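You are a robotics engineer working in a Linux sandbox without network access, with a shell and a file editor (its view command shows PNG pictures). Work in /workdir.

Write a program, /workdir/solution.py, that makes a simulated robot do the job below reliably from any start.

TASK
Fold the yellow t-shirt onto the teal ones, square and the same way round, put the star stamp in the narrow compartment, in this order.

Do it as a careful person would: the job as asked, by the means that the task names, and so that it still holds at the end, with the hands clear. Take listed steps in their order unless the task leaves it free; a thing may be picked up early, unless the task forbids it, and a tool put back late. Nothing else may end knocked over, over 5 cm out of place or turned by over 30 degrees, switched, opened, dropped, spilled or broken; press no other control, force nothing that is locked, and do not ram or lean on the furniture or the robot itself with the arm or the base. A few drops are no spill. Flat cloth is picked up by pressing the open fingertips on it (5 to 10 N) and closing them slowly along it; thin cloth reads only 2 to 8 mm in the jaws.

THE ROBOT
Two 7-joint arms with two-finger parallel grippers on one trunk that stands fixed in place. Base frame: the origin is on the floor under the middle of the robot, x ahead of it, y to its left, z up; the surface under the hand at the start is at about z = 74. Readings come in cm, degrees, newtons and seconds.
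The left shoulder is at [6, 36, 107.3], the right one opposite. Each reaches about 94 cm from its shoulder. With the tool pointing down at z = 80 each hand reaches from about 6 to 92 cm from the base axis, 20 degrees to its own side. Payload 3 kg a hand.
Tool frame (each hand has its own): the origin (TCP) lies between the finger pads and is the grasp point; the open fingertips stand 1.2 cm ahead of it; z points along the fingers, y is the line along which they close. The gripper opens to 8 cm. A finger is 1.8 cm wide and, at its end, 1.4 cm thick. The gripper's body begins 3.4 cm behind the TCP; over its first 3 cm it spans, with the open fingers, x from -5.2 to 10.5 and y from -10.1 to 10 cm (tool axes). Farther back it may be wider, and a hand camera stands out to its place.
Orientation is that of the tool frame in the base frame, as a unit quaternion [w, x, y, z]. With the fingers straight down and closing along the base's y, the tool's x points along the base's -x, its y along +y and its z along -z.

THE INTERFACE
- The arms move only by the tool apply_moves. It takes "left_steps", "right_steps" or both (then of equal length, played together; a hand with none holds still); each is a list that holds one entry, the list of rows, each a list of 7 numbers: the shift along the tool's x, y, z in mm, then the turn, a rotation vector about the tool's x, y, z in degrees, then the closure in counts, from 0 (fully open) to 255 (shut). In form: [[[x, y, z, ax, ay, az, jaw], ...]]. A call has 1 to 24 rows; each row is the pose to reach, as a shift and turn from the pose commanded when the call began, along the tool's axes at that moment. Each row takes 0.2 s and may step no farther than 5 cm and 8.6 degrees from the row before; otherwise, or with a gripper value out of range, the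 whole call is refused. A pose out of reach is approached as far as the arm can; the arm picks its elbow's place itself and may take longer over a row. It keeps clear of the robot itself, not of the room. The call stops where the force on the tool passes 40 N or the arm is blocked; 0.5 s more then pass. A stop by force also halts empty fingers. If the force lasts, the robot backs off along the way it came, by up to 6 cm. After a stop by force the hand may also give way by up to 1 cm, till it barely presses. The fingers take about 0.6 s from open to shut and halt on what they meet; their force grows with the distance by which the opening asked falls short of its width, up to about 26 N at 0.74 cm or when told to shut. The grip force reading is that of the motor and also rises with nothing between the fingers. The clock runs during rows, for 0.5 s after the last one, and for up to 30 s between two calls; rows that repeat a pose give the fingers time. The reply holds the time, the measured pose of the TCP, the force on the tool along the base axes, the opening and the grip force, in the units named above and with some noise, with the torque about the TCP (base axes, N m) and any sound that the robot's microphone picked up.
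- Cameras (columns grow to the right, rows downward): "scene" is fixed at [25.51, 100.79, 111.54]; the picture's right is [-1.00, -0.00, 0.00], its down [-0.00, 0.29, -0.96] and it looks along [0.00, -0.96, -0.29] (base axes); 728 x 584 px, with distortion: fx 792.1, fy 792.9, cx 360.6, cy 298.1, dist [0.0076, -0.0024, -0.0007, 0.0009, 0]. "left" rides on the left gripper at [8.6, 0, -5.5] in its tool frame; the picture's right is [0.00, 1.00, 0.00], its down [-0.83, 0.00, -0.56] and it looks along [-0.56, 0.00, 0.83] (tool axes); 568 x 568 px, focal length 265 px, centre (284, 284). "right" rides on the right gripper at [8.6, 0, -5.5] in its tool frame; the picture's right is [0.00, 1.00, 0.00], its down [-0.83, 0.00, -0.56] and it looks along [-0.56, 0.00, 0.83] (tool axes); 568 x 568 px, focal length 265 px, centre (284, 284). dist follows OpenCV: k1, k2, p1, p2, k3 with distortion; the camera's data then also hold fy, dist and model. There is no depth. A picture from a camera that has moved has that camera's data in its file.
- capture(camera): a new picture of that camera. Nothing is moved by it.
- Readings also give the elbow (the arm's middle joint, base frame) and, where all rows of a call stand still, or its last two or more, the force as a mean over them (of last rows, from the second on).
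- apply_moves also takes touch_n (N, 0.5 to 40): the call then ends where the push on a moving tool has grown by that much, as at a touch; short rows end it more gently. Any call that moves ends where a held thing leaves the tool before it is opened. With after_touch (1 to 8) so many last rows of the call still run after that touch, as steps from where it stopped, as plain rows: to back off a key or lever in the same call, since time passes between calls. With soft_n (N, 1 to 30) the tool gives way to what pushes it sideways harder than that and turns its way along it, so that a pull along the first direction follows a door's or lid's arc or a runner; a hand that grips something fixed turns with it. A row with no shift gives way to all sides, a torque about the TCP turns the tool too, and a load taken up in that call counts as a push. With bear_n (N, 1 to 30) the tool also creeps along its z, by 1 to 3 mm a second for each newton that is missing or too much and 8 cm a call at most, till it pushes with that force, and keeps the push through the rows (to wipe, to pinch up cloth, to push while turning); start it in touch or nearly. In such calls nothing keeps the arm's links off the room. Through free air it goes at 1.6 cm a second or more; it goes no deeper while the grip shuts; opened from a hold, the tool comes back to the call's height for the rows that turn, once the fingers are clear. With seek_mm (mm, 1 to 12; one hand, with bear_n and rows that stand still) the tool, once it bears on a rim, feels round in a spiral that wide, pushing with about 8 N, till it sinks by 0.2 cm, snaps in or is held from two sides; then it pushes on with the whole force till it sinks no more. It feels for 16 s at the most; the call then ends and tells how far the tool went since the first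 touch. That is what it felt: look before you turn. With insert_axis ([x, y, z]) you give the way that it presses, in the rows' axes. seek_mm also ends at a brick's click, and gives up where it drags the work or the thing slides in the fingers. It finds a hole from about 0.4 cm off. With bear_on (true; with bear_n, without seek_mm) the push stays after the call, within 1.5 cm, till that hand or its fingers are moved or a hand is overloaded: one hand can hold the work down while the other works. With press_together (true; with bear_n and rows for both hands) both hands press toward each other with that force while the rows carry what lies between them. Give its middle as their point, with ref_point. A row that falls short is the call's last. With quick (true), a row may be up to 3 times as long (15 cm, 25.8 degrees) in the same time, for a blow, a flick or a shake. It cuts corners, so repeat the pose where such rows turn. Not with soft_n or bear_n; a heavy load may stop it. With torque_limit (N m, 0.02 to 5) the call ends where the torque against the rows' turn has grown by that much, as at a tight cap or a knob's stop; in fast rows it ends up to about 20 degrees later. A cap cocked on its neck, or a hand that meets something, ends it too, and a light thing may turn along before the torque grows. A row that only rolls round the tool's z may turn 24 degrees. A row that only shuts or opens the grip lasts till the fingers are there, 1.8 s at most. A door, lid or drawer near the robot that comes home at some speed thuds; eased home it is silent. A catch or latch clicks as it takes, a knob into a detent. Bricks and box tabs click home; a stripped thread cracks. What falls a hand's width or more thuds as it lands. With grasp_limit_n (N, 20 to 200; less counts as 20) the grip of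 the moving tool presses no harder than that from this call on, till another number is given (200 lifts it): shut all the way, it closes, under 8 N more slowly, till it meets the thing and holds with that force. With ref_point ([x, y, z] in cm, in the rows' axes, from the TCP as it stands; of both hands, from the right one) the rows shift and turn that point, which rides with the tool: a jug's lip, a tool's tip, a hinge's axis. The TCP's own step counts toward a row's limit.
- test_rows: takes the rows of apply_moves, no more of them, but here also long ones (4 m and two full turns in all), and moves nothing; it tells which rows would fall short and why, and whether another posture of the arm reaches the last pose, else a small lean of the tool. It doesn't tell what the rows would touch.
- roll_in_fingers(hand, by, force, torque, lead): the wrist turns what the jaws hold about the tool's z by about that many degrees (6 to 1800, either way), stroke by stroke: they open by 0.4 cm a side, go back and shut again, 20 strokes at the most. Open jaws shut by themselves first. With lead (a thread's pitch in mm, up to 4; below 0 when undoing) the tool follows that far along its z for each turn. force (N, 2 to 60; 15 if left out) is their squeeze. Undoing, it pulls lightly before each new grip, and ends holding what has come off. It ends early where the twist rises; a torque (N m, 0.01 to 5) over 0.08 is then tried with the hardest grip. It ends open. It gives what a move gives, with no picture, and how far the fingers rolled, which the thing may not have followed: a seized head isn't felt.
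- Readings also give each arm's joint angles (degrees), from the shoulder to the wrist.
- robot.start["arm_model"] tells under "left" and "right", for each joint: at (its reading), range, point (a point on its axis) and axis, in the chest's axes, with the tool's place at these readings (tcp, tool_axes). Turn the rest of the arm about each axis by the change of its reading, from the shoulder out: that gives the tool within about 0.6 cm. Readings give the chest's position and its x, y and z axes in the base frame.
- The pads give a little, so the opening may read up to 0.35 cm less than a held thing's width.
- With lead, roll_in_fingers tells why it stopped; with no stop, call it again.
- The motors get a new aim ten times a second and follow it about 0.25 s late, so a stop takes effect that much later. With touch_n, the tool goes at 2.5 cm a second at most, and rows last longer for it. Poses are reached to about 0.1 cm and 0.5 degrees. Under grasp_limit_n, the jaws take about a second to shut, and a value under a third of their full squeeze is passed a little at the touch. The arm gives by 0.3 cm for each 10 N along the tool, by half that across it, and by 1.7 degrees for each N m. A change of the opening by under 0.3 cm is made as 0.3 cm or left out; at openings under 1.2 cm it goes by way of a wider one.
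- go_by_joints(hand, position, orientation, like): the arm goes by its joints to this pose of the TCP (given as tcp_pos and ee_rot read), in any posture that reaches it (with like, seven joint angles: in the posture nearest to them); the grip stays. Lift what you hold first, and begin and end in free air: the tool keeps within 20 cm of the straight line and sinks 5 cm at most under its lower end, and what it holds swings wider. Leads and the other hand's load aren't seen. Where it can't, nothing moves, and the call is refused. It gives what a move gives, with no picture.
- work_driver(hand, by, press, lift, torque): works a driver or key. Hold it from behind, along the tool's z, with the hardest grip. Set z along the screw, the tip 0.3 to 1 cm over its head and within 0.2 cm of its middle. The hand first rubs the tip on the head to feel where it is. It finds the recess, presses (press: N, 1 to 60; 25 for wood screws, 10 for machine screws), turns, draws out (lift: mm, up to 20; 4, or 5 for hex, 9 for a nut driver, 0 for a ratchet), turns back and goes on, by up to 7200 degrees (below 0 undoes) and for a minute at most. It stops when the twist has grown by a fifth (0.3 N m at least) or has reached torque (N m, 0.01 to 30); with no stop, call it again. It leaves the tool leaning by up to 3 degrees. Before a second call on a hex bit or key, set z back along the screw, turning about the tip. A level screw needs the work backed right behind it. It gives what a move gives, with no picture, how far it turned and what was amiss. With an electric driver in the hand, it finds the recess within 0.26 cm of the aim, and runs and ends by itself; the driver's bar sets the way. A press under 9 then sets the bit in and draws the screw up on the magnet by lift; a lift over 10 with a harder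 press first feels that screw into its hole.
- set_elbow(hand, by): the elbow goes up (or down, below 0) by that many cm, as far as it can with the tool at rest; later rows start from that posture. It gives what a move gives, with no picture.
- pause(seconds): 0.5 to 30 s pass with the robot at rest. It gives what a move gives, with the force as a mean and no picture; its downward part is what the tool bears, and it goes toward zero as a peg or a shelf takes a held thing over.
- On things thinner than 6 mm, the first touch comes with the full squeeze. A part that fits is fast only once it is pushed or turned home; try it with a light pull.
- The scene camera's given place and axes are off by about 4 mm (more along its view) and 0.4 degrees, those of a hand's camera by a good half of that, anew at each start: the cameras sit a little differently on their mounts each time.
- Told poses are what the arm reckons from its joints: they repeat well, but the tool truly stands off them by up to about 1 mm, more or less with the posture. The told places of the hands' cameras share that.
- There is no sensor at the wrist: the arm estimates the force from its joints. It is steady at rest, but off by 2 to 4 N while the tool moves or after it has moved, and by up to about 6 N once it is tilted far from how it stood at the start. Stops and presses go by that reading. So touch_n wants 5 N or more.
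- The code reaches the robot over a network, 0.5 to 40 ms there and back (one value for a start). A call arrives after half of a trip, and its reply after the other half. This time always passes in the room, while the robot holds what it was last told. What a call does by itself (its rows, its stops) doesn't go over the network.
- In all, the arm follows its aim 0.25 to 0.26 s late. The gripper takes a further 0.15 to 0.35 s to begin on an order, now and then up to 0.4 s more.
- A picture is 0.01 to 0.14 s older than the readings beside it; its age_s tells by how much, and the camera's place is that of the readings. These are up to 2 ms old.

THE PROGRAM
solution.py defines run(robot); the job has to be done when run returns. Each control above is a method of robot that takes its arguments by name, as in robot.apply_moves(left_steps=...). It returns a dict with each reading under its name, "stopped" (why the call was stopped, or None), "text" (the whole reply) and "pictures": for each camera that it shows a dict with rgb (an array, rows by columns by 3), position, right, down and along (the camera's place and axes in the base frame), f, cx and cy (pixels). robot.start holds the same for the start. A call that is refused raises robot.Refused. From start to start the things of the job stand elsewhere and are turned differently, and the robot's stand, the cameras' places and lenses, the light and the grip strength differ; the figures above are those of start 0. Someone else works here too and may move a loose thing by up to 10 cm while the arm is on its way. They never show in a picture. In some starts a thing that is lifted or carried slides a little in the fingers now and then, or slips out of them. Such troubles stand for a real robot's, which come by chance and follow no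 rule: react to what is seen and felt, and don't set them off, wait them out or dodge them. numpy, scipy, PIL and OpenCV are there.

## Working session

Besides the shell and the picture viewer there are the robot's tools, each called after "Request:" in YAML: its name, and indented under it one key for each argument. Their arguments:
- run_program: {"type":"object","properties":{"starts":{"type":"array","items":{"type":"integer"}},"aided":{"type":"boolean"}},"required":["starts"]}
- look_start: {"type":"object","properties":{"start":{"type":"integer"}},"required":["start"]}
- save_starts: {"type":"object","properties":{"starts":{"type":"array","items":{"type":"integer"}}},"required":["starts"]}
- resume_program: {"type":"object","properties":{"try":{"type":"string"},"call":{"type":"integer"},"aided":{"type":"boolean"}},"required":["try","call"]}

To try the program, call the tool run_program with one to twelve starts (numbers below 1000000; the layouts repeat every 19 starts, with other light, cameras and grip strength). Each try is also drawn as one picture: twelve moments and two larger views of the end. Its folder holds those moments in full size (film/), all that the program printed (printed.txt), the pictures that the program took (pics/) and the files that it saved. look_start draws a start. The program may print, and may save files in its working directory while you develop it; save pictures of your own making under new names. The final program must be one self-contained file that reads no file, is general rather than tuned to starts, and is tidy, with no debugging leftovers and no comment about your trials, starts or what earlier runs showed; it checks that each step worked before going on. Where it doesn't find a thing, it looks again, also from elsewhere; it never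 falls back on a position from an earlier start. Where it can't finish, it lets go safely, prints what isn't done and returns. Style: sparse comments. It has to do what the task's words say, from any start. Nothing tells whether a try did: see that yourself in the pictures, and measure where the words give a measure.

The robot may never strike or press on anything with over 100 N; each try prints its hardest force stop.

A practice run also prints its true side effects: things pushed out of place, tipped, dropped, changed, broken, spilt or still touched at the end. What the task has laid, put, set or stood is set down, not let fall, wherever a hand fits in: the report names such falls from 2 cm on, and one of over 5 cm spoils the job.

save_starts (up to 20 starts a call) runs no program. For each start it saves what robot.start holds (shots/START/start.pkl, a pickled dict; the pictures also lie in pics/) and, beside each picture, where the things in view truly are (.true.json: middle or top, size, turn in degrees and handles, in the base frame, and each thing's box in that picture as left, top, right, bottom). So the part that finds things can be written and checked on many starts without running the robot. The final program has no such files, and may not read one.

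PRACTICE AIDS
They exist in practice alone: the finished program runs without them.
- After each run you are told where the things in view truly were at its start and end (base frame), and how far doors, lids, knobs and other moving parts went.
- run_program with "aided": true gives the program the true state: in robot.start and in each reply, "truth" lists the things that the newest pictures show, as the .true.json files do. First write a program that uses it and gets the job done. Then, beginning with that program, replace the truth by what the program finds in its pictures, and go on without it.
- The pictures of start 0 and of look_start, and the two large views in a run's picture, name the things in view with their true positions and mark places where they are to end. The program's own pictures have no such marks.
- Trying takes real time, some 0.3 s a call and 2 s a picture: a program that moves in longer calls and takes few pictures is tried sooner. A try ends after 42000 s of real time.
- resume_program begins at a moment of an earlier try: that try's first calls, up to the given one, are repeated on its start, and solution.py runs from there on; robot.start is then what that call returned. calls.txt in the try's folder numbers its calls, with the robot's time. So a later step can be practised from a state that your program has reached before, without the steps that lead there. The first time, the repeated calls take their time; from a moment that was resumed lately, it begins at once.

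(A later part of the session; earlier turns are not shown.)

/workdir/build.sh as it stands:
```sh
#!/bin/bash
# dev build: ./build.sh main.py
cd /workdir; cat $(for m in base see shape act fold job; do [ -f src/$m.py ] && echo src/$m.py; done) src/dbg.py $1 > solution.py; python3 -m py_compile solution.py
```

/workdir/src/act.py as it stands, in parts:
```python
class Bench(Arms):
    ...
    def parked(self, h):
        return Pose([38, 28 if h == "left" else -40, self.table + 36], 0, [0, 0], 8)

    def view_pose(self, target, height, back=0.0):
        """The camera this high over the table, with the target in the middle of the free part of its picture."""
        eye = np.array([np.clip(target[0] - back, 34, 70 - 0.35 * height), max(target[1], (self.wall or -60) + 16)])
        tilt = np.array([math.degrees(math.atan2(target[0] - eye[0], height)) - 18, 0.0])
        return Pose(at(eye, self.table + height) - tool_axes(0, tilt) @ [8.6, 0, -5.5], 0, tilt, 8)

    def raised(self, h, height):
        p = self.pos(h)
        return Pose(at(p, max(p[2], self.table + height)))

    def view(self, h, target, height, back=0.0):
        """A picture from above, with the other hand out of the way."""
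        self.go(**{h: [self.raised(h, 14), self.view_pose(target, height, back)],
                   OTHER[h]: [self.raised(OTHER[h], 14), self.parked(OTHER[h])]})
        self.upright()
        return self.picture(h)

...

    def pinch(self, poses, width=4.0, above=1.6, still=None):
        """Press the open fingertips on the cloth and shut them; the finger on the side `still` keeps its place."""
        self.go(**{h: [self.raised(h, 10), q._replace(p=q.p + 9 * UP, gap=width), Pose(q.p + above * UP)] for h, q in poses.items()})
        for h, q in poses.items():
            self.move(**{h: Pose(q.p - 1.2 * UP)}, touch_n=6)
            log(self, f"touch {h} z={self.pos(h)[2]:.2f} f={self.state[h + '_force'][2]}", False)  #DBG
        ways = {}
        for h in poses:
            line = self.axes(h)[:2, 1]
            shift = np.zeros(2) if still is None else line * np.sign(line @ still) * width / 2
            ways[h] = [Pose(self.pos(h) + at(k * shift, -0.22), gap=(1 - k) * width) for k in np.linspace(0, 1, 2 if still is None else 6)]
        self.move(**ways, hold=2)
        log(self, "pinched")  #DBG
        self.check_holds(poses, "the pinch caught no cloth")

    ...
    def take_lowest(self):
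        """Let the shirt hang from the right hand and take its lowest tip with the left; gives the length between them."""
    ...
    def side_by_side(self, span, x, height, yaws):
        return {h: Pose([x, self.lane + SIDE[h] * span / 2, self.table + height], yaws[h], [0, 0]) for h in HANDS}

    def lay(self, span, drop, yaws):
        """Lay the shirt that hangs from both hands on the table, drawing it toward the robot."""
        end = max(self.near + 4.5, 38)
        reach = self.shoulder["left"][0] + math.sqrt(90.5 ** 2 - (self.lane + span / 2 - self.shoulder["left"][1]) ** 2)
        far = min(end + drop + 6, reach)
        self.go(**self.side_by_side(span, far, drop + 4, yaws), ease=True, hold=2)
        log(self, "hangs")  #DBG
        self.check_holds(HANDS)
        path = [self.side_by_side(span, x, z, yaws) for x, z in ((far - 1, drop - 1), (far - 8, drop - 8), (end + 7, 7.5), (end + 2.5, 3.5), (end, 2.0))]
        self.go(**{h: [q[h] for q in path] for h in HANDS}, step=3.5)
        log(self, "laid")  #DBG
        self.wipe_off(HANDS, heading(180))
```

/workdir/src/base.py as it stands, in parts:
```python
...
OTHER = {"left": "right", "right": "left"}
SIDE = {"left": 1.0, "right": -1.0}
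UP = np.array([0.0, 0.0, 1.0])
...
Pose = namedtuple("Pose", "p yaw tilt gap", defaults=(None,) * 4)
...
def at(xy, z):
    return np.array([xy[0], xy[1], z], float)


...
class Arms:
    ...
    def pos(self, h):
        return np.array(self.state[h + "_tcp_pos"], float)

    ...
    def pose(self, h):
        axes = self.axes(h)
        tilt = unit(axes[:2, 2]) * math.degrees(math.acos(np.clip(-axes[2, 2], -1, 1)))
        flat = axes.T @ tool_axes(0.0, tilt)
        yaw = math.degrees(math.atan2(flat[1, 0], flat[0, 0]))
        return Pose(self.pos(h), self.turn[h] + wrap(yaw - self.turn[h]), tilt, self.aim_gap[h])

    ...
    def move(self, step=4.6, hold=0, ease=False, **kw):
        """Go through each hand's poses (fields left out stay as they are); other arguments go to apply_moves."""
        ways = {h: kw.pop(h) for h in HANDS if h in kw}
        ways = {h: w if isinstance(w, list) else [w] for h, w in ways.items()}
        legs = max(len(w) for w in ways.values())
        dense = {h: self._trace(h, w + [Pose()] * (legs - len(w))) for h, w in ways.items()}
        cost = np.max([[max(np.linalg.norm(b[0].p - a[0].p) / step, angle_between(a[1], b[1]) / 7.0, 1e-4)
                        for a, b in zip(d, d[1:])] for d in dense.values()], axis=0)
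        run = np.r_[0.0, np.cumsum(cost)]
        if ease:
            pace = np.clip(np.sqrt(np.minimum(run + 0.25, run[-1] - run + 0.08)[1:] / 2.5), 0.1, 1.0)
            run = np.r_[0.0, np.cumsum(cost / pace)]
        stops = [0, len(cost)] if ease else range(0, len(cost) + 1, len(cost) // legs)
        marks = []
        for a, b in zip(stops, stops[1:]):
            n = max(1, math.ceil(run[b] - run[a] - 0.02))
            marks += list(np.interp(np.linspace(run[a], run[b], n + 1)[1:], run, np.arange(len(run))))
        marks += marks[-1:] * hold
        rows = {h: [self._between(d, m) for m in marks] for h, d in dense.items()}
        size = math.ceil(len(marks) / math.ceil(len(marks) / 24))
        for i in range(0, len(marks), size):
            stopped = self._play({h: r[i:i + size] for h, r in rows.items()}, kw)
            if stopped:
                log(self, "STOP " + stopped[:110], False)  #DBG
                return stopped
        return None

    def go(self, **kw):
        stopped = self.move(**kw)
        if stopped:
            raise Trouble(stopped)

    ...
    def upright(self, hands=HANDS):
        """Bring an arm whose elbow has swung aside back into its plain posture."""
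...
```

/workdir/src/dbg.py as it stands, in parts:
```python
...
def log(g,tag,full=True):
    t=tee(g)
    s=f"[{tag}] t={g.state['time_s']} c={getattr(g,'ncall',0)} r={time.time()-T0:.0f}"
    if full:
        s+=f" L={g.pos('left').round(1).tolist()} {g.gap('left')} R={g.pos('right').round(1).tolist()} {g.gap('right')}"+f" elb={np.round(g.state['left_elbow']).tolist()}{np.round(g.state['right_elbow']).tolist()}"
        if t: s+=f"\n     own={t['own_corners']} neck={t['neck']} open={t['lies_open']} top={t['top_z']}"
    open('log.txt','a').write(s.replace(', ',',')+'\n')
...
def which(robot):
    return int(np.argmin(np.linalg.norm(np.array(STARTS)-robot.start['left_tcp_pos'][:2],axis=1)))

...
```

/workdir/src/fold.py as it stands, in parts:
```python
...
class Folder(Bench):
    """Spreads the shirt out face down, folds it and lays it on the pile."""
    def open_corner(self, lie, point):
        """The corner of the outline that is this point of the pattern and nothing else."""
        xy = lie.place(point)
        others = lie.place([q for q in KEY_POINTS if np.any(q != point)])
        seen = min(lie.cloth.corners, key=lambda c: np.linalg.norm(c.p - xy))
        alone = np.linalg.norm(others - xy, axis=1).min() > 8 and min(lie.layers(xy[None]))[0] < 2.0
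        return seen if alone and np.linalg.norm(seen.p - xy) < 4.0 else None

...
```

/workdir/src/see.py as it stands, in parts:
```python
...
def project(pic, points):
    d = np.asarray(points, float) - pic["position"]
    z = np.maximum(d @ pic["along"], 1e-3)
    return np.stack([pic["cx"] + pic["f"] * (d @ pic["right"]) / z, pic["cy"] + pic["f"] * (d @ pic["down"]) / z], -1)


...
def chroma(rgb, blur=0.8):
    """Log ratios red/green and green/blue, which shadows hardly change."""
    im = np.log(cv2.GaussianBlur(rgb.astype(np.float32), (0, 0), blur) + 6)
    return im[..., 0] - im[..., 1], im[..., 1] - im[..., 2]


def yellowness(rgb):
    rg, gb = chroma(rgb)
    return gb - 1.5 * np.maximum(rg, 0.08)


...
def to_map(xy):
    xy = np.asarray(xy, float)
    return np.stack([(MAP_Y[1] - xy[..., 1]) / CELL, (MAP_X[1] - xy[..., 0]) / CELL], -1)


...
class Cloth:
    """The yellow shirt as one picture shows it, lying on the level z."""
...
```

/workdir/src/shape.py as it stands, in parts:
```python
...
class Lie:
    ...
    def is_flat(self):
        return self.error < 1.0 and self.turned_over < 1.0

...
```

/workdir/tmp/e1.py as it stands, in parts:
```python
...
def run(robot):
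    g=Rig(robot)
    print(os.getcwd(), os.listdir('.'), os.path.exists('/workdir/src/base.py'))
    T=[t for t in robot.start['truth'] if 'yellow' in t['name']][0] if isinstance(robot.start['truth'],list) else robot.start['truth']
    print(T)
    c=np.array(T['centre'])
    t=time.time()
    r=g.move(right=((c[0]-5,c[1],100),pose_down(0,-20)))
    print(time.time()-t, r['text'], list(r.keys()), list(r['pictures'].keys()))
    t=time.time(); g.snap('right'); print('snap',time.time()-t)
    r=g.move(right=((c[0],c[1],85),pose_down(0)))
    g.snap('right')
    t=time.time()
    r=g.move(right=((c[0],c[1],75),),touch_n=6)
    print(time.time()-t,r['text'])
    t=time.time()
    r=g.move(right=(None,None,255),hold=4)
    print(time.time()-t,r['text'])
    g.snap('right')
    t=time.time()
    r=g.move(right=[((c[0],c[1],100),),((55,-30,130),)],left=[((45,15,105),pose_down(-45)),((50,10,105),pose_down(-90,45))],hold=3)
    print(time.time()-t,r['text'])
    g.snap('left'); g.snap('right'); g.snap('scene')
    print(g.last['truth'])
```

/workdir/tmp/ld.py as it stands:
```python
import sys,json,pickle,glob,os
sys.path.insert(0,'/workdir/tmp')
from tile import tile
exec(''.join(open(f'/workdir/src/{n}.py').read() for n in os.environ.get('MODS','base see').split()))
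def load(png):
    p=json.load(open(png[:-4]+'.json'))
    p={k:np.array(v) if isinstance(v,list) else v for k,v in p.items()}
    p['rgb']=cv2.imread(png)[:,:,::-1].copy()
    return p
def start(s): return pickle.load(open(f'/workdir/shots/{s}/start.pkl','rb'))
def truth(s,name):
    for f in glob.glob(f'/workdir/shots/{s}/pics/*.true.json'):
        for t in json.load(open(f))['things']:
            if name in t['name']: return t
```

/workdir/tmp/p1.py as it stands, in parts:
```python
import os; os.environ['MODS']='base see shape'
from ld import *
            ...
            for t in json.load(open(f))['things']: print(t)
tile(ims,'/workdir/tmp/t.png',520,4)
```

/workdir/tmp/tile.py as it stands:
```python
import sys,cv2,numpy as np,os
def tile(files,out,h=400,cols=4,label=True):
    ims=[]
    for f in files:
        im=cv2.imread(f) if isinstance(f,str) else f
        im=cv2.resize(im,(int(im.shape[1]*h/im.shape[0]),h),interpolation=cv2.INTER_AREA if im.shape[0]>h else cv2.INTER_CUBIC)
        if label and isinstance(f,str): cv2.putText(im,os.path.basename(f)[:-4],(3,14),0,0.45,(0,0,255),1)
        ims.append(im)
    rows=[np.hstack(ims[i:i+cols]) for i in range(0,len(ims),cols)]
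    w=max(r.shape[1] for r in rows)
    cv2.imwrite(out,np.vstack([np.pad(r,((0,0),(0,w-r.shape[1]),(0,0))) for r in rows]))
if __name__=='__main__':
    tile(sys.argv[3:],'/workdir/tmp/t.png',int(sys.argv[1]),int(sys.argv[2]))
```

```bash
cd /workdir && python3 - <<'E'
s=open('src/dbg.py').read()
s=s.replace("""+f" elb={np.round(g.state['left_elbow']).tolist()}{np.round(g.state['right_elbow']).tolist()}\"""","""+f" j={np.round(g.state['left_joint angles']).astype(int)[[0,1,2,6]].tolist()}{np.round(g.state['right_joint angles']).astype(int)[[0,1,2,6]].tolist()}\"""")
open('src/dbg.py','w').write(s)
s=open('src/base.py').read()
s=s.replace("""log(self, "STOP " + stopped[:110], False)  #DBG""","""if "as much as was asked" not in stopped: log(self, "STOP " + stopped[:110], False)  #DBG""")
open('src/base.py','w').write(s)
E
cat > tmp/m1.py <<'E'


def run(robot):
    g = Folder(robot); g.near=30; g.wall=-69
    g.go(right=Pose([55,-45,100],0,[0,0],8))
    for name,near,far,turn in (('5',[39,19.8],[60,26.6],18),('4',[48.8,16.5],[70,23],18),('6',[47.8,12.8],[70,14],3)):
        for mode in ('rows',):
            g.go(left=Pose([64,-13,100],-90,[0,0],0)); g.upright(); g.go(left=Pose([64,-13,84])); log(g,'packet '+name)
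            g.go(left=Pose([45,-13,102])); log(g,'lifted')
            r=g.move(left=Pose([*near,108],90+turn)); log(g,f'turned {g.pose("left").yaw:.0f}')
            r=g.move(left=Pose([*near,103],90+turn)); log(g,f'touch {g.pose("left").yaw:.0f}')
            r=g.move(left=Pose([*far,86],90+turn)); log(g,f'end {g.pose("left").yaw:.0f}')
            g.go(left=Pose([*far,100],0))
    # bare table touches
    for step,push,mode in ((4.6,0.22,'fast'),(0.2,0.22,'slow'),(0.2,0,'bear')):
        g.go(right=[Pose([50,-25,90],0,[0,0],3.6),Pose([50,-25,75.9])])
        r=g.move(right=Pose([50,-25,74.4]),touch_n=6,step=step); log(g,f"{mode} touch {g.pos('right')[2]:.2f} {g.state['right_force']} {r and r[:300]}",False)
        p=g.pos('right')
        if mode=='bear': r=g.move(right=[Pose(p,gap=k) for k in (3.6,2.9,2.2,1.5,0.8,0)],hold=2,bear_n=7)
        else: r=g.move(right=[Pose(p-push*UP,gap=k) for k in (3.6,2.9,2.2,1.5,0.8,0)],hold=2)
        log(g,f"{mode} shut {g.pos('right')[2]:.2f} {g.state['right_force']} {r and r[:100]}",False)
        g.go(right=Pose([50,-25,80]))
E
./build.sh tmp/m1.py
```

```text
(no output)
```

Request:
run_program:
  starts: [0]
  aided: true

```text
start 0: the program ran to its end; ended at 100 s after 39 calls; force stops 2, the hardest at 40 N; side effects: none; picture: runs/012_start0/film.png
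truly, at the start (base frame, cm): yellow t-shirt middle [67.3, -50.1, 76.2], its own corners (two of the hem, then the upper outer ends) [[62.6, -53.0, 74.3], [67.7, -49.4, 74.2], [71.4, -55.8, 74.1], [61.4, -39.3, 74.2]], the middle of its top edge [71.4, -46.0, 74.2], 22% lying open; star stamp middle [35.4, 46.5, 77.1], turned -88.0 degrees; narrow compartment top [37.0, 21.1, 74.5], turned -90.0 degrees; folded teal t-shirt middle [52.9, 21.0, 77.6], turned -90.0 degrees; folded teal t-shirt middle [53.6, 21.0, 75.5], turned -91.0 degrees; shirt tray middle [49.9, 21.1, 74.8], turned -90.0 degrees
truly, at the end (base frame, cm): yellow t-shirt middle [67.3, -50.1, 76.2], its own corners (two of the hem, then the upper outer ends) [[62.6, -53.0, 74.3], [67.7, -49.4, 74.2], [71.4, -55.8, 74.1], [61.4, -39.3, 74.2]], the middle of its top edge [71.4, -46.0, 74.2], 22% lying open; star stamp middle [35.4, 46.5, 77.1], turned -88.0 degrees; narrow compartment top [37.0, 21.1, 74.5], turned -90.0 degrees; folded teal t-shirt middle [52.9, 21.0, 77.6], turned -90.0 degrees; folded teal t-shirt middle [53.6, 21.0, 75.5], turned -91.0 degrees; shirt tray middle [49.9, 21.1, 74.8], turned -90.0 degrees
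```

```bash
cd /workdir && grep -v own= runs/012_start0/log.txt | sed -E 's/ R=\S+ \S+//' | cut -c1-420
```

```text
[packet 5] t=6.0 c=3 r=3 L=[63.9,-13.0,84.0] 0.0 j=[31,55,14,-44][-5,-3,-6,-10]
[lifted] t=7.9 c=4 r=5 L=[45.0,-13.0,102.0] 0.0 j=[32,17,21,-34][-5,-3,-6,-10]
[turned 108] t=14.8 c=6 r=8 L=[39.1,19.8,108.0] 0.0 j=[-4,-37,27,119][-5,-3,-6,-10]
[touch 108] t=15.8 c=7 r=9 L=[39.0,19.8,103.0] 0.0 j=[-14,-37,39,113][-5,-3,-6,-10]
[end 108] t=19.8 c=8 r=11 L=[60.0,26.6,86.1] 0.0 j=[-118,-31,128,91][-5,-3,-6,-10]
[upright left [-117.4,-51.1,140.6,61.0,30.6,77.5,-62.4] -> [39.3,44.8,1.5,62.2,-1.1,73.3,-49.2]] t=33.4 c=11 r=18
[packet 4] t=34.8 c=12 r=19 L=[64.1,-13.0,84.1] 0.0 j=[39,55,2,-49][-5,-3,-6,-10]
[lifted] t=36.6 c=13 r=20 L=[45.0,-12.9,102.1] 0.0 j=[47,16,5,-38][-5,-3,-6,-10]
[turned 108] t=43.8 c=15 r=24 L=[48.8,16.5,107.9] 0.0 j=[-28,-21,49,119][-5,-3,-6,-10]
[touch 108] t=44.7 c=16 r=24 L=[48.8,16.5,103.0] 0.0 j=[-32,-18,54,119][-5,-3,-6,-10]
[end 108] t=46.9 c=17 r=26 L=[70.0,23.0,86.1] 0.0 j=[-127,-46,132,94][-5,-3,-6,-10]
[upright left [-117.8,-51.4,140.6,60.2,30.6,77.6,-61.6] -> [39.3,45.3,1.0,61.2,-0.4,73.6,-49.5]] t=58.9 c=20 r=32
[packet 6] t=60.4 c=21 r=33 L=[64.1,-13.0,84.0] 0.0 j=[39,55,2,-49][-5,-3,-6,-10]
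[lifted] t=62.3 c=22 r=34 L=[44.8,-13.0,101.9] 0.0 j=[46,16,6,-37][-5,-3,-6,-10]
[turned 93] t=68.9 c=24 r=37 L=[47.8,12.8,107.9] 0.0 j=[11,-13,17,119][-5,-3,-6,-10]
[touch 93] t=69.9 c=25 r=38 L=[47.8,12.8,103.1] 0.0 j=[11,-10,17,119][-5,-3,-6,-10]
[end 93] t=74.4 c=26 r=40 L=[69.9,13.8,86.0] 0.0 j=[-113,-60,118,81][-5,-3,-6,-10]
[STOP stopped in row 1 (right hand): the force on the tool passed its limit at 40 N (the readings are from after the] t=81.9 c=29 r=44
[fast touch 75.25 [0.0,-0.2,0.5] stopped in row 1 (right hand): the force on the tool passed its limit at 40 N (the readings are from after the stop); the commanded pose is now the measured one] t=81.9 c=29 r=44
[fast shut 75.24 [-0.7,-1.0,6.8] None] t=85.0 c=30 r=45
[slow touch 75.25 [-0.3,-0.1,0.8] stopped in row 6 (right hand): the force on the tool changed by as much as was asked; the commanded pose now lies on the row's line,as far along as the tool got] t=89.6 c=33 r=48
[STOP stopped in row 4 (right hand): the force on the tool passed its limit at 40 N (the readings are from after the] t=91.5 c=34 r=49
[slow shut 75.26 [-0.1,1.0,0.5] stopped in row 4 (right hand): the force on the tool passed its limit at 40 N (the readings are from] t=91.5 c=34 r=49
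[bear touch 75.25 [-0.3,1.0,0.5] stopped in row 6 (right hand): the force on the tool changed by as much as was asked; the commanded pose now lies on the row's line,as far along as the tool got] t=96.7 c=37 r=52
[bear shut 75.24 [-0.9,-0.3,8.2] None] t=99.2 c=38 r=53
```

```bash
cd /workdir
cat > tmp/y1.py <<'E'
import os; os.environ['MODS']='base see shape'
from ld import *
ims=[]
for f in sys.argv[1:]:
    pic,t=pickle.load(open(f,'rb')); c=Cloth(pic,74.8)
    m=to_map(c.centre); cut=lambda im: cv2.getRectSubPix(im,(300,300),(float(m[0]),float(m[1])))
    y=yellowness(c.rgb); rg,gb=chroma(c.rgb)
    im=c.rgb[:,:,::-1].copy(); cv2.polylines(im,[to_map(c.edge).round().astype(np.int32)],True,(255,0,0),1)
    ims+=[cut(im),cut(cv2.applyColorMap(np.clip((y+0.3)*230,0,255).astype(np.uint8),cv2.COLORMAP_JET)),cut(cv2.applyColorMap(np.clip((gb)*230,0,255).astype(np.uint8),cv2.COLORMAP_JET)),cut(cv2.applyColorMap(np.clip((rg+0.1)*500,0,255).astype(np.uint8),cv2.COLORMAP_JET))]
    if 'start6' in f:
        for xy in ([40,-20],[38,-32],[45,-35],[60,-35],[70,-18],[42,-12],[50,-3],[45,-22]):
            u,v=to_map(xy).astype(int); print(xy,c.rgb[v-2:v+3,u-2:u+3].mean((0,1)).round(),y[v,u].round(2),gb[v,u].round(2),rg[v,u].round(2))
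tile(ims,'/workdir/tmp/t.png',300,4)
E
python3 tmp/y1.py runs/011_start6/v06_strip.pkl runs/011_start2/v04_heap.pkl
```

```text
[40, -20] [241. 210. 116.] 0.36 0.54 0.12
[38, -32] [254. 227. 165.] 0.14 0.31 0.11
[45, -35] [214. 170. 130.] -0.08 0.25 0.22
[60, -35] [208. 164. 125.] -0.1 0.26 0.24
[70, -18] [205. 155.  74.] 0.3 0.71 0.27
[42, -12] [254. 235. 130.] 0.46 0.59 0.09
[50, -3] [254. 248. 196.] 0.11 0.23 0.02
[45, -22] [242. 199. 101.] 0.38 0.64 0.17
```

View /workdir/tmp/t.png

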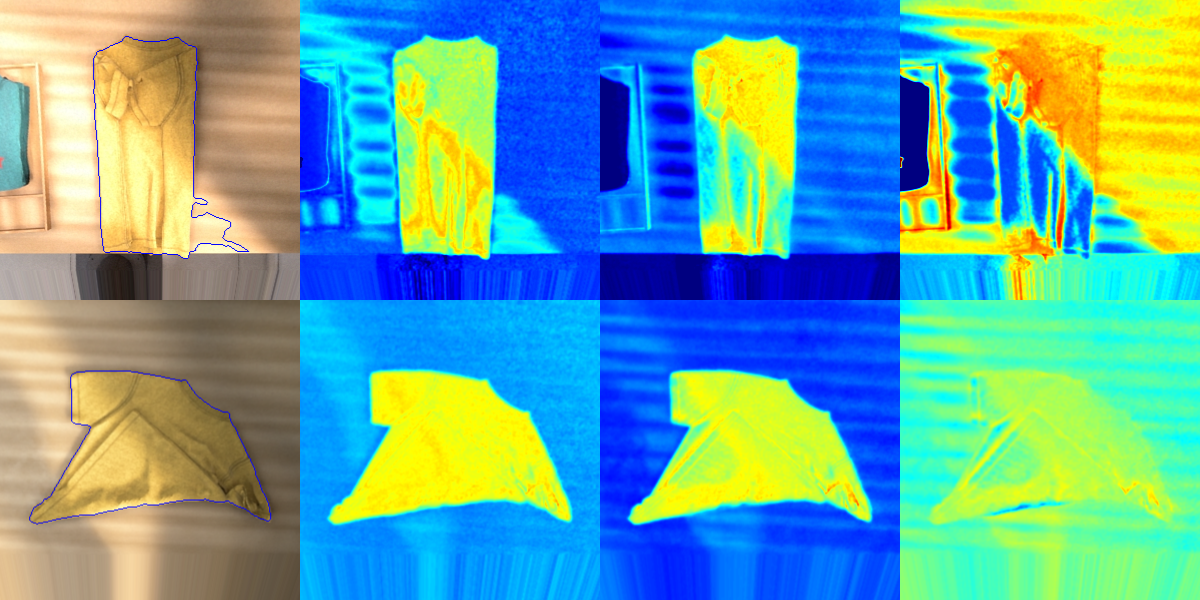

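```bash
cd /workdir && cat > tmp/s1.py <<'E'
from ld import *
ims=[]
for k in (0,2,3,6,9,11,16,18):
    st=truth(k,'stamp')
    for n in ('002','004'):
        pic=load(f'runs/011_start{k}/pics/{n}_left.png')
        uv=project(pic,st['centre'])
        im=cv2.getRectSubPix(pic['rgb'][:,:,::-1],(90,90),(float(uv[0]),float(uv[1])))
        ims.append(im)
tile(ims,'/workdir/tmp/t.png',180,8)
a=cv2.imread('/workdir/tmp/t.png')
ims=[]
for k in (0,2,3,6,9,11,16,18):
    st=truth(k,'stamp'); b=st['box']; im=cv2.imread(f'shots/{k}/pics/000_scene.png')
    ims.append(cv2.getRectSubPix(im,(110,110),((b[0]+b[2])/2,(b[1]+b[3])/2)))
tile(ims,'/workdir/tmp/t.png',180,8)
cv2.imwrite('/workdir/tmp/t.png',np.vstack([a,cv2.imread('/workdir/tmp/t.png')]))
E
python3 tmp/s1.py
```

```text
Traceback (most recent call last):
  File "/workdir/tmp/s1.py", line 6, in <module>
    pic=load(f'runs/011_start{k}/pics/{n}_left.png')
  File "/workdir/tmp/ld.py", line 6, in load
    p=json.load(open(png[:-4]+'.json'))
                ~~~~^^^^^^^^^^^^^^^^^^
FileNotFoundError: [Errno 2] No such file or directory: 'runs/011_start2/pics/004_left.json'
```

View /workdir/tmp/t.png

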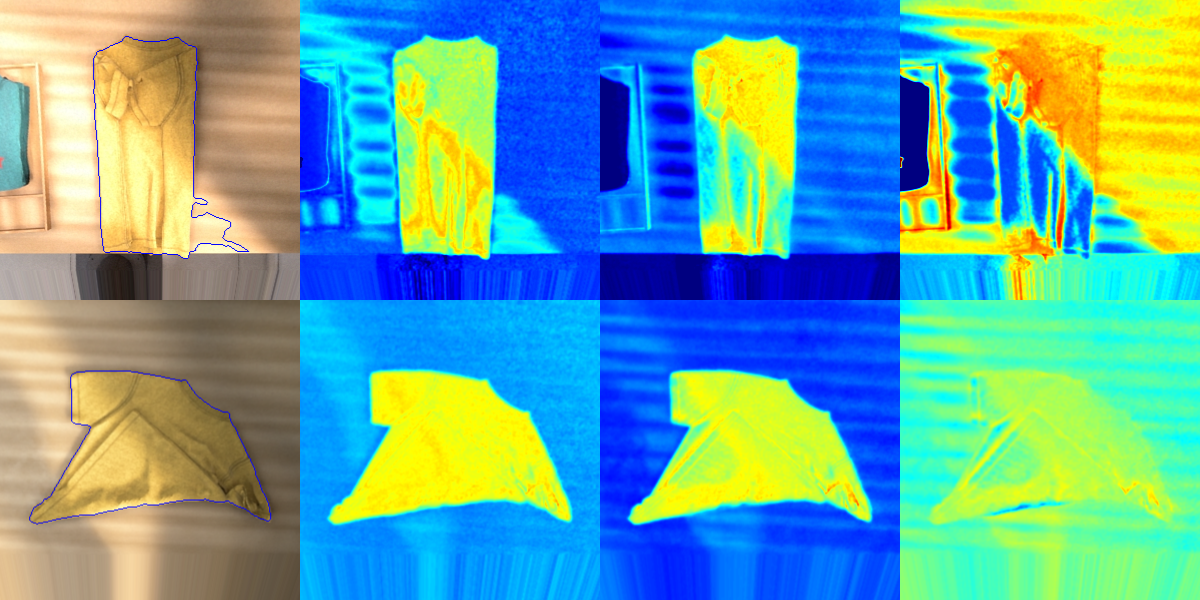

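```bash
cd /workdir && python3 - <<'E'
s=open('tmp/s1.py').read()
s=s.replace("for n in ('002','004'):\n        pic=load(f'runs/011_start{k}/pics/{n}_left.png')","for f in sorted(glob.glob(f'runs/011_start{k}/pics/*left.png'))[1:3]:\n        pic=load(f)")
open('tmp/s1.py','w').write(s)
E
python3 tmp/s1.py && echo ok
```

```text
ok
```

View /workdir/tmp/t.png

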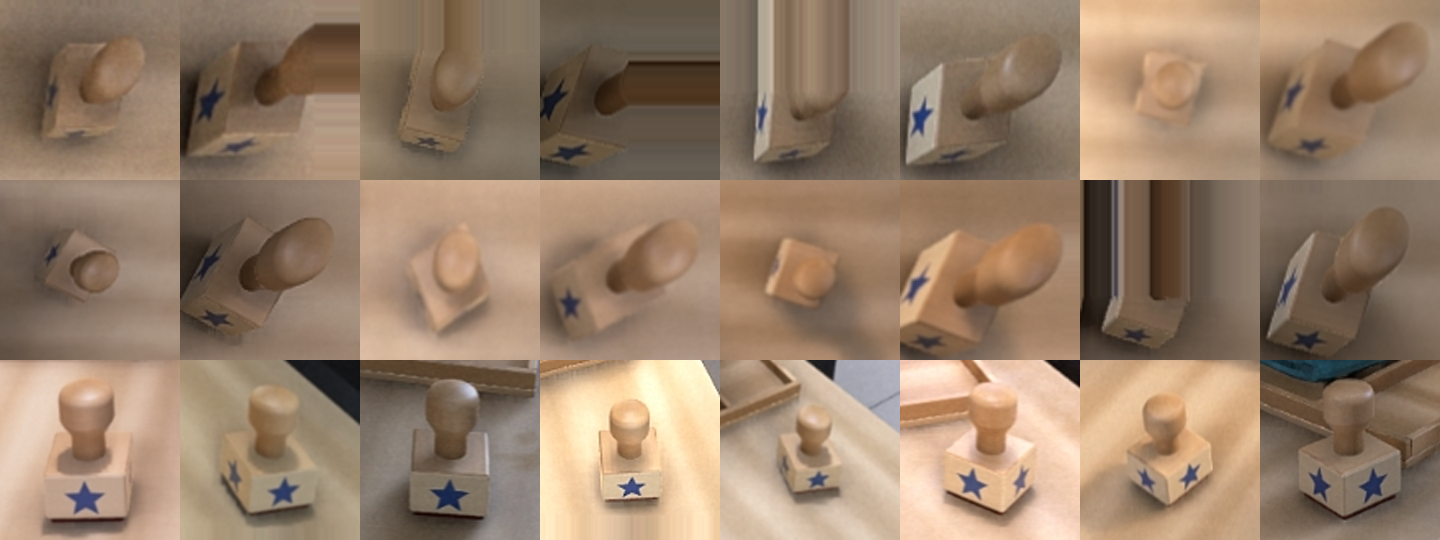

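```bash
cd /workdir
python3 - <<'E'
import re
def sub(f,a,b):
    s=open(f).read(); assert s.count(a)==1,(f,a,s.count(a)); open(f,'w').write(s.replace(a,b))
sub('src/see.py','''    rg, gb = chroma(rgb)
    return gb - 1.5 * np.maximum(rg, 0.08)
''','''    """High for the shirt and low for wood; where red is overexposed, its usual share stands in."""
    rg, gb = chroma(rgb)
    clipped = np.clip((cv2.GaussianBlur(rgb[..., 0], (0, 0), 0.8) - 225.0) / 20, 0, 1)
    usual = np.median(np.r_[rg[(rg > 0) & (clipped == 0)], 0.0])
    return gb - 1.5 * np.maximum(rg, np.maximum(0.08, clipped * (usual - 0.03)))
''')
sub('src/act.py','Pose([38, 28 if h == "left" else -40, self.table + 36], 0, [0, 0], 8)','Pose([60, 46 * SIDE[h], self.table + 22], 0, [0, 0], 8)')
sub('src/act.py','''        self.go(**{h: [self.raised(h, 14), self.view_pose(target, height, back)],
                   OTHER[h]: [self.raised(OTHER[h], 14), self.parked(OTHER[h])]})
        self.upright()
''','''        self.park(OTHER[h])
        self.go(**{h: [self.raised(h, 14), self.view_pose(target, height, back)]})
        self.upright()
''')
sub('src/act.py','''    def view(self, h,''','''    def park(self, h):
        if np.linalg.norm(self.pos(h) - self.parked(h).p) > 2:
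            self.go(**{h: [self.raised(h, 14), self.parked(h)]})

    def view(self, h,''')
sub('src/act.py','''            self.move(**{h: Pose(q.p - 1.2 * UP)}, touch_n=6)
''','''            self.move(**{h: Pose(q.p - 1.0 * UP)}, step=0.2, touch_n=6)
''')
sub('src/act.py','''            ways[h] = [Pose(self.pos(h) + at(k * shift, -0.22), gap=(1 - k) * width) for k in np.linspace(0, 1, 2 if still is None else 6)]
        self.move(**ways, hold=2)
''','''            ways[h] = [Pose(self.pos(h) + at(k * shift, 0), gap=(1 - k) * width) for k in (0, 0, 0, 0.2, 0.4, 0.6, 0.8, 1)]
        self.move(**ways, hold=2, bear_n=8)
''')
sub('src/act.py','width=4.0, above=1.6','width=4.0, above=1.0')
sub('src/act.py','max(self.near + 4.5, 38)','max(self.near + 5.5, 38)')
sub('src/fold.py','np.linalg.norm(seen.p - xy) < 4.0','np.linalg.norm(seen.p - xy) < 8.0')
sub('src/shape.py','self.turned_over < 1.0','self.turned_over < 2.5')
E
python3 tmp/y1.py runs/011_start6/v06_strip.pkl | head -3
cat > tmp/m2.py <<'E'


def run(robot):
    g = Folder(robot); g.missed=[]
    g.holds=lambda h: True
    global lowest_point
    k=which(robot)
    for near,wall,lane in {0:[(30,-69,-17.6),(25,-75,-29),(25,-75,-29)],2:[(25,-75,-29),(39,-65,-12),(35,-79,-26)],9:[(39,-65,-12),(39,-70,-21.7),(25,-64,-12)]}[k]:
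        g.near,g.wall=near,wall; type(g).lane=lane
        lowest_point=lambda pics,top: top+[3,1,-50]
        g.picture=lambda c: log(g,'pic') or {}
        try:
            g.view("right",[55,lane],54)
            g.go(right=Pose([near+14,lane-24,86],-60,[0,0],0))
            span=g.take_lowest()
            yaws = {"left": -90, "right": 90}
            up = g.side_by_side(span - 4, max(g.near + 20, 58), 44, yaws)
            g.go(right=[Pose((g.pos("right") + up["right"].p) / 2), up["right"]],
                left=[Pose((g.pos("left") + up["left"].p) / 2, tilt=g.pose("left").tilt / 2), up["left"]])
            log(g,'up')
            g.table=80; g.lay(span-4, 28, yaws); g.table=74
        except Trouble as e:
            log(g,'TROUBLE '+str(e)); g.upright()
E
./build.sh tmp/m2.py
```

```text
[40, -20] [241. 210. 116.] 0.28 0.54 0.12
[38, -32] [254. 227. 165.] 0.05 0.31 0.11
[45, -35] [214. 170. 130.] -0.08 0.25 0.22
```

Request:
run_program:
  starts: [0,2,9]
  aided: true

```text
start 0: the program ran to its end; ended at 124 s after 40 calls; force stops 0; side effects: none; picture: runs/013_start0/film.png
truly, at the start (base frame, cm): yellow t-shirt middle [67.3, -50.1, 76.2], its own corners (two of the hem, then the upper outer ends) [[62.6, -53.0, 74.3], [67.7, -49.4, 74.2], [71.4, -55.8, 74.1], [61.4, -39.3, 74.2]], the middle of its top edge [71.4, -46.0, 74.2], 22% lying open; star stamp middle [35.4, 46.5, 77.1], turned -88.0 degrees; narrow compartment top [37.0, 21.1, 74.5], turned -90.0 degrees; folded teal t-shirt middle [52.9, 21.0, 77.6], turned -90.0 degrees; folded teal t-shirt middle [53.6, 21.0, 75.5], turned -91.0 degrees; shirt tray middle [49.9, 21.1, 74.8], turned -90.0 degrees
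truly, at the end (base frame, cm): yellow t-shirt middle [67.3, -50.1, 76.2], its own corners (two of the hem, then the upper outer ends) [[62.6, -53.0, 74.3], [67.7, -49.4, 74.2], [71.4, -55.8, 74.1], [61.4, -39.3, 74.2]], the middle of its top edge [71.4, -46.0, 74.2], 22% lying open; star stamp middle [35.4, 46.5, 77.1], turned -88.0 degrees; narrow compartment top [37.0, 21.1, 74.5], turned -90.0 degrees; shirt tray middle [49.9, 21.1, 74.8], turned -90.0 degrees; folded teal t-shirt middle [52.9, 21.0, 77.6], turned -90.0 degrees; folded teal t-shirt middle [53.6, 21.0, 75.5], turned -91.0 degrees

start 2: the program ran to its end; ended at 125 s after 40 calls; force stops 0; side effects: none; picture: runs/013_start2/film.png
truly, at the start (base frame, cm): yellow t-shirt middle [59.5, -49.4, 76.2], its own corners (two of the hem, then the upper outer ends) [[55.3, -53.0, 74.3], [59.8, -48.8, 74.2], [64.4, -54.5, 74.1], [52.2, -39.6, 74.2]], the middle of its top edge [63.0, -44.8, 74.2], 22% lying open; star stamp middle [33.5, 40.4, 77.1], turned -100.0 degrees; narrow compartment top [35.5, 18.1, 74.5], turned -109.0 degrees; folded teal t-shirt middle [50.5, 12.6, 77.6], turned -109.0 degrees; folded teal t-shirt middle [51.0, 12.5, 75.5], turned -110.0 degrees; shirt tray middle [47.6, 13.8, 74.8], turned -109.0 degrees
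truly, at the end (base frame, cm): yellow t-shirt middle [59.5, -49.4, 76.2], its own corners (two of the hem, then the upper outer ends) [[55.3, -53.0, 74.3], [59.8, -48.8, 74.2], [64.4, -54.5, 74.1], [52.2, -39.6, 74.2]], the middle of its top edge [63.0, -44.8, 74.2], 22% lying open; star stamp middle [33.5, 40.4, 77.1], turned -100.0 degrees; narrow compartment top [35.5, 18.1, 74.5], turned -109.0 degrees; folded teal t-shirt middle [50.5, 12.6, 77.6], turned -109.0 degrees; shirt tray middle [47.6, 13.8, 74.8], turned -109.0 degrees; folded teal t-shirt middle [51.0, 12.5, 75.5], turned -110.0 degrees

start 9: the program ran to its end; ended at 120 s after 39 calls; force stops 0; side effects: none; picture: runs/013_start9/film.png
truly, at the start (base frame, cm): yellow t-shirt middle [70.1, -44.8, 76.2], its own corners (two of the hem, then the upper outer ends) [[64.7, -46.2, 74.3], [70.6, -44.3, 74.2], [72.2, -51.5, 74.1], [67.9, -32.7, 74.2]], the middle of its top edge [75.2, -42.2, 74.2], 22% lying open; star stamp middle [49.4, 49.5, 77.1], turned -113.0 degrees; narrow compartment top [46.5, 31.1, 74.5], turned -95.0 degrees; folded teal t-shirt middle [62.3, 29.6, 77.6], turned -94.0 degrees; folded teal t-shirt middle [63.0, 29.3, 75.5], turned -95.0 degrees; shirt tray middle [59.3, 30.0, 74.8], turned -95.0 degrees
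truly, at the end (base frame, cm): yellow t-shirt middle [70.1, -44.8, 76.2], its own corners (two of the hem, then the upper outer ends) [[64.7, -46.2, 74.3], [70.6, -44.3, 74.2], [72.2, -51.5, 74.1], [67.9, -32.7, 74.2]], the middle of its top edge [75.2, -42.2, 74.2], 22% lying open; star stamp middle [49.4, 49.5, 77.1], turned -113.0 degrees; narrow compartment top [46.5, 31.1, 74.5], turned -95.0 degrees; shirt tray middle [59.3, 30.0, 74.8], turned -95.0 degrees; folded teal t-shirt middle [62.3, 29.6, 77.6], turned -94.0 degrees; folded teal t-shirt middle [63.0, 29.3, 75.5], turned -95.0 degrees
```

```bash
cd /workdir && for k in 0 2 9; do echo == $k; grep -v own= runs/013_start$k/log.txt | sed -E 's/ t=[0-9.]+ c=[0-9]+ r=[0-9]+//; s/ L=.* j=/ /; s/\[tip[^]]*\]\]/[tip]/' | cut -c1-170 | paste -sd' ' | sed 's/\[laid\] \S*/&\n/g'; done
```

```text
== 0
[pic] [5,9,-16,-13][7,8,12,19] [pic] [16,27,2,-114][15,-6,6,-23] [pic] [29,-27,27,-96][15,-6,6,-23] [tip] [29,-27,27,-96][15,-6,6,-23] [took] [22,27,15,-146][15,-6,6,-23] [up] [28,8,4,-58][14,-8,-18,-92] [hangs] [24,36,2,-64][11,20,-18,-97] [laid] [37,13,7,-42][11,0,-18,-98]
 [pic] [5,9,-16,-13][9,3,-2,7] [pic] [19,30,4,-111][18,-7,0,-27] [pic] [31,-19,29,-106][18,-7,0,-27] [tip] [31,-19,29,-106][18,-7,0,-27] [took] [23,32,18,-147][18,-7,0,-27] [up] [41,22,-2,-51][17,-5,-33,-105] [hangs] [34,40,-2,-58][10,25,-30,-110] [laid] [54,23,0,-38][10,4,-33,-124]
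 [upright left [22.1,9.4,-33.2,125.9,7.0,46.5,-15.4] -> [-10.2,8.0,-0.3,125.8,-0.4,46.4,-10.1]] [pic] [-10,8,0,-10][11,3,-4,7] [pic] [6,32,22,-108][19,-8,-1,-27] [pic] [14,-24,44,-94][19,-8,-1,-27] [tip] [14,-24,44,-94][19,-8,-1,-27] [took] [10,36,35,-150][19,-8,-1,-27] [up] [30,22,12,-48][20,-4,-35,-105] [hangs] [27,40,10,-54][14,26,-36,-111] [laid] [38,23,14,-29][13,4,-36,-124]

== 2
[pic] [9,9,-20,-13][1,3,6,7] [pic] [21,30,0,-111][11,-7,5,-28] [pic] [35,-19,25,-103][11,-7,5,-28] [tip] [35,-19,25,-103][11,-7,5,-28] [took] [26,31,16,-147][11,-7,5,-28] [up] [42,22,-4,-52][8,-4,-24,-105] [hangs] [37,40,-8,-59][4,24,-22,-108] [laid] [56,23,-2,-38][0,4,-24,-121]
 [upright left [24.3,10.2,-35.5,125.6,8.3,46.7,-16.4] -> [-1.0,8.4,-9.8,125.7,2.2,46.4,-12.0]] [pic] [-1,8,-10,-12][12,12,12,24] [pic] [4,33,11,-113][17,-2,9,-18] [pic] [12,-33,30,-95][17,-2,9,-18] [tip] [12,-33,30,-95][17,-2,9,-18] [took] [8,29,22,-145][17,-2,9,-18] [up] [14,5,12,-63][15,-6,-12,-88] [hangs] [14,40,10,-68][9,35,-12,-92] [laid] [19,16,13,-49][15,7,-11,-92]
 [pic] [-6,8,-5,-11][11,4,-2,10] [pic] [8,31,18,-108][20,-7,-2,-27] [pic] [21,-22,38,-98][20,-8,-2,-27] [tip] [21,-22,38,-98][20,-8,-2,-27] [took] [14,34,29,-149][20,-8,-2,-27] [up] [30,18,9,-51][21,-6,-33,-101] [hangs] [26,41,7,-58][12,30,-30,-108] [laid] [39,22,9,-36][15,6,-32,-118]

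== 9
[pic] [-4,8,-6,-11][14,12,10,24] [pic] [2,33,14,-113][18,-2,8,-18] [pic] [11,-34,31,-96][18,-2,8,-18] [tip] [11,-34,31,-96][18,-2,8,-18] [took] [7,30,23,-145][18,-2,8,-18] [up] [13,4,13,-63][17,-6,-14,-88] [hangs] [14,40,10,-68][12,35,-16,-93] [laid] [18,16,14,-49][17,7,-13,-91]
 [pic] [-7,8,-3,-11][17,6,-3,14] [pic] [8,40,20,-105][22,-5,-5,-28] [pic] [15,-18,39,-98][22,-5,-5,-28] [tip] [15,-18,39,-98][22,-5,-5,-28] [took] [11,39,31,-146][22,-5,-5,-28] [up] [25,14,10,-55][24,-6,-31,-97] [hangs] [22,42,8,-62][10,38,-28,-103] [laid] [32,22,10,-42][22,9,-30,-114]
 [pic] [2,9,-13,-13][30,12,-9,22] [pic] [13,24,0,-118][38,-4,-9,-16] [pic] [25,-37,24,-91][38,-4,-9,-16] [tip] [25,-37,24,-91][38,-4,-9,-16] [took] [19,23,12,-146][38,-4,-8,-16] [up] [21,3,5,-64][42,-10,-38,-84] [hangs] [19,30,4,-68][34,24,-41,-98] [laid] [30,10,8,-48][41,-1,-39,-86]
```

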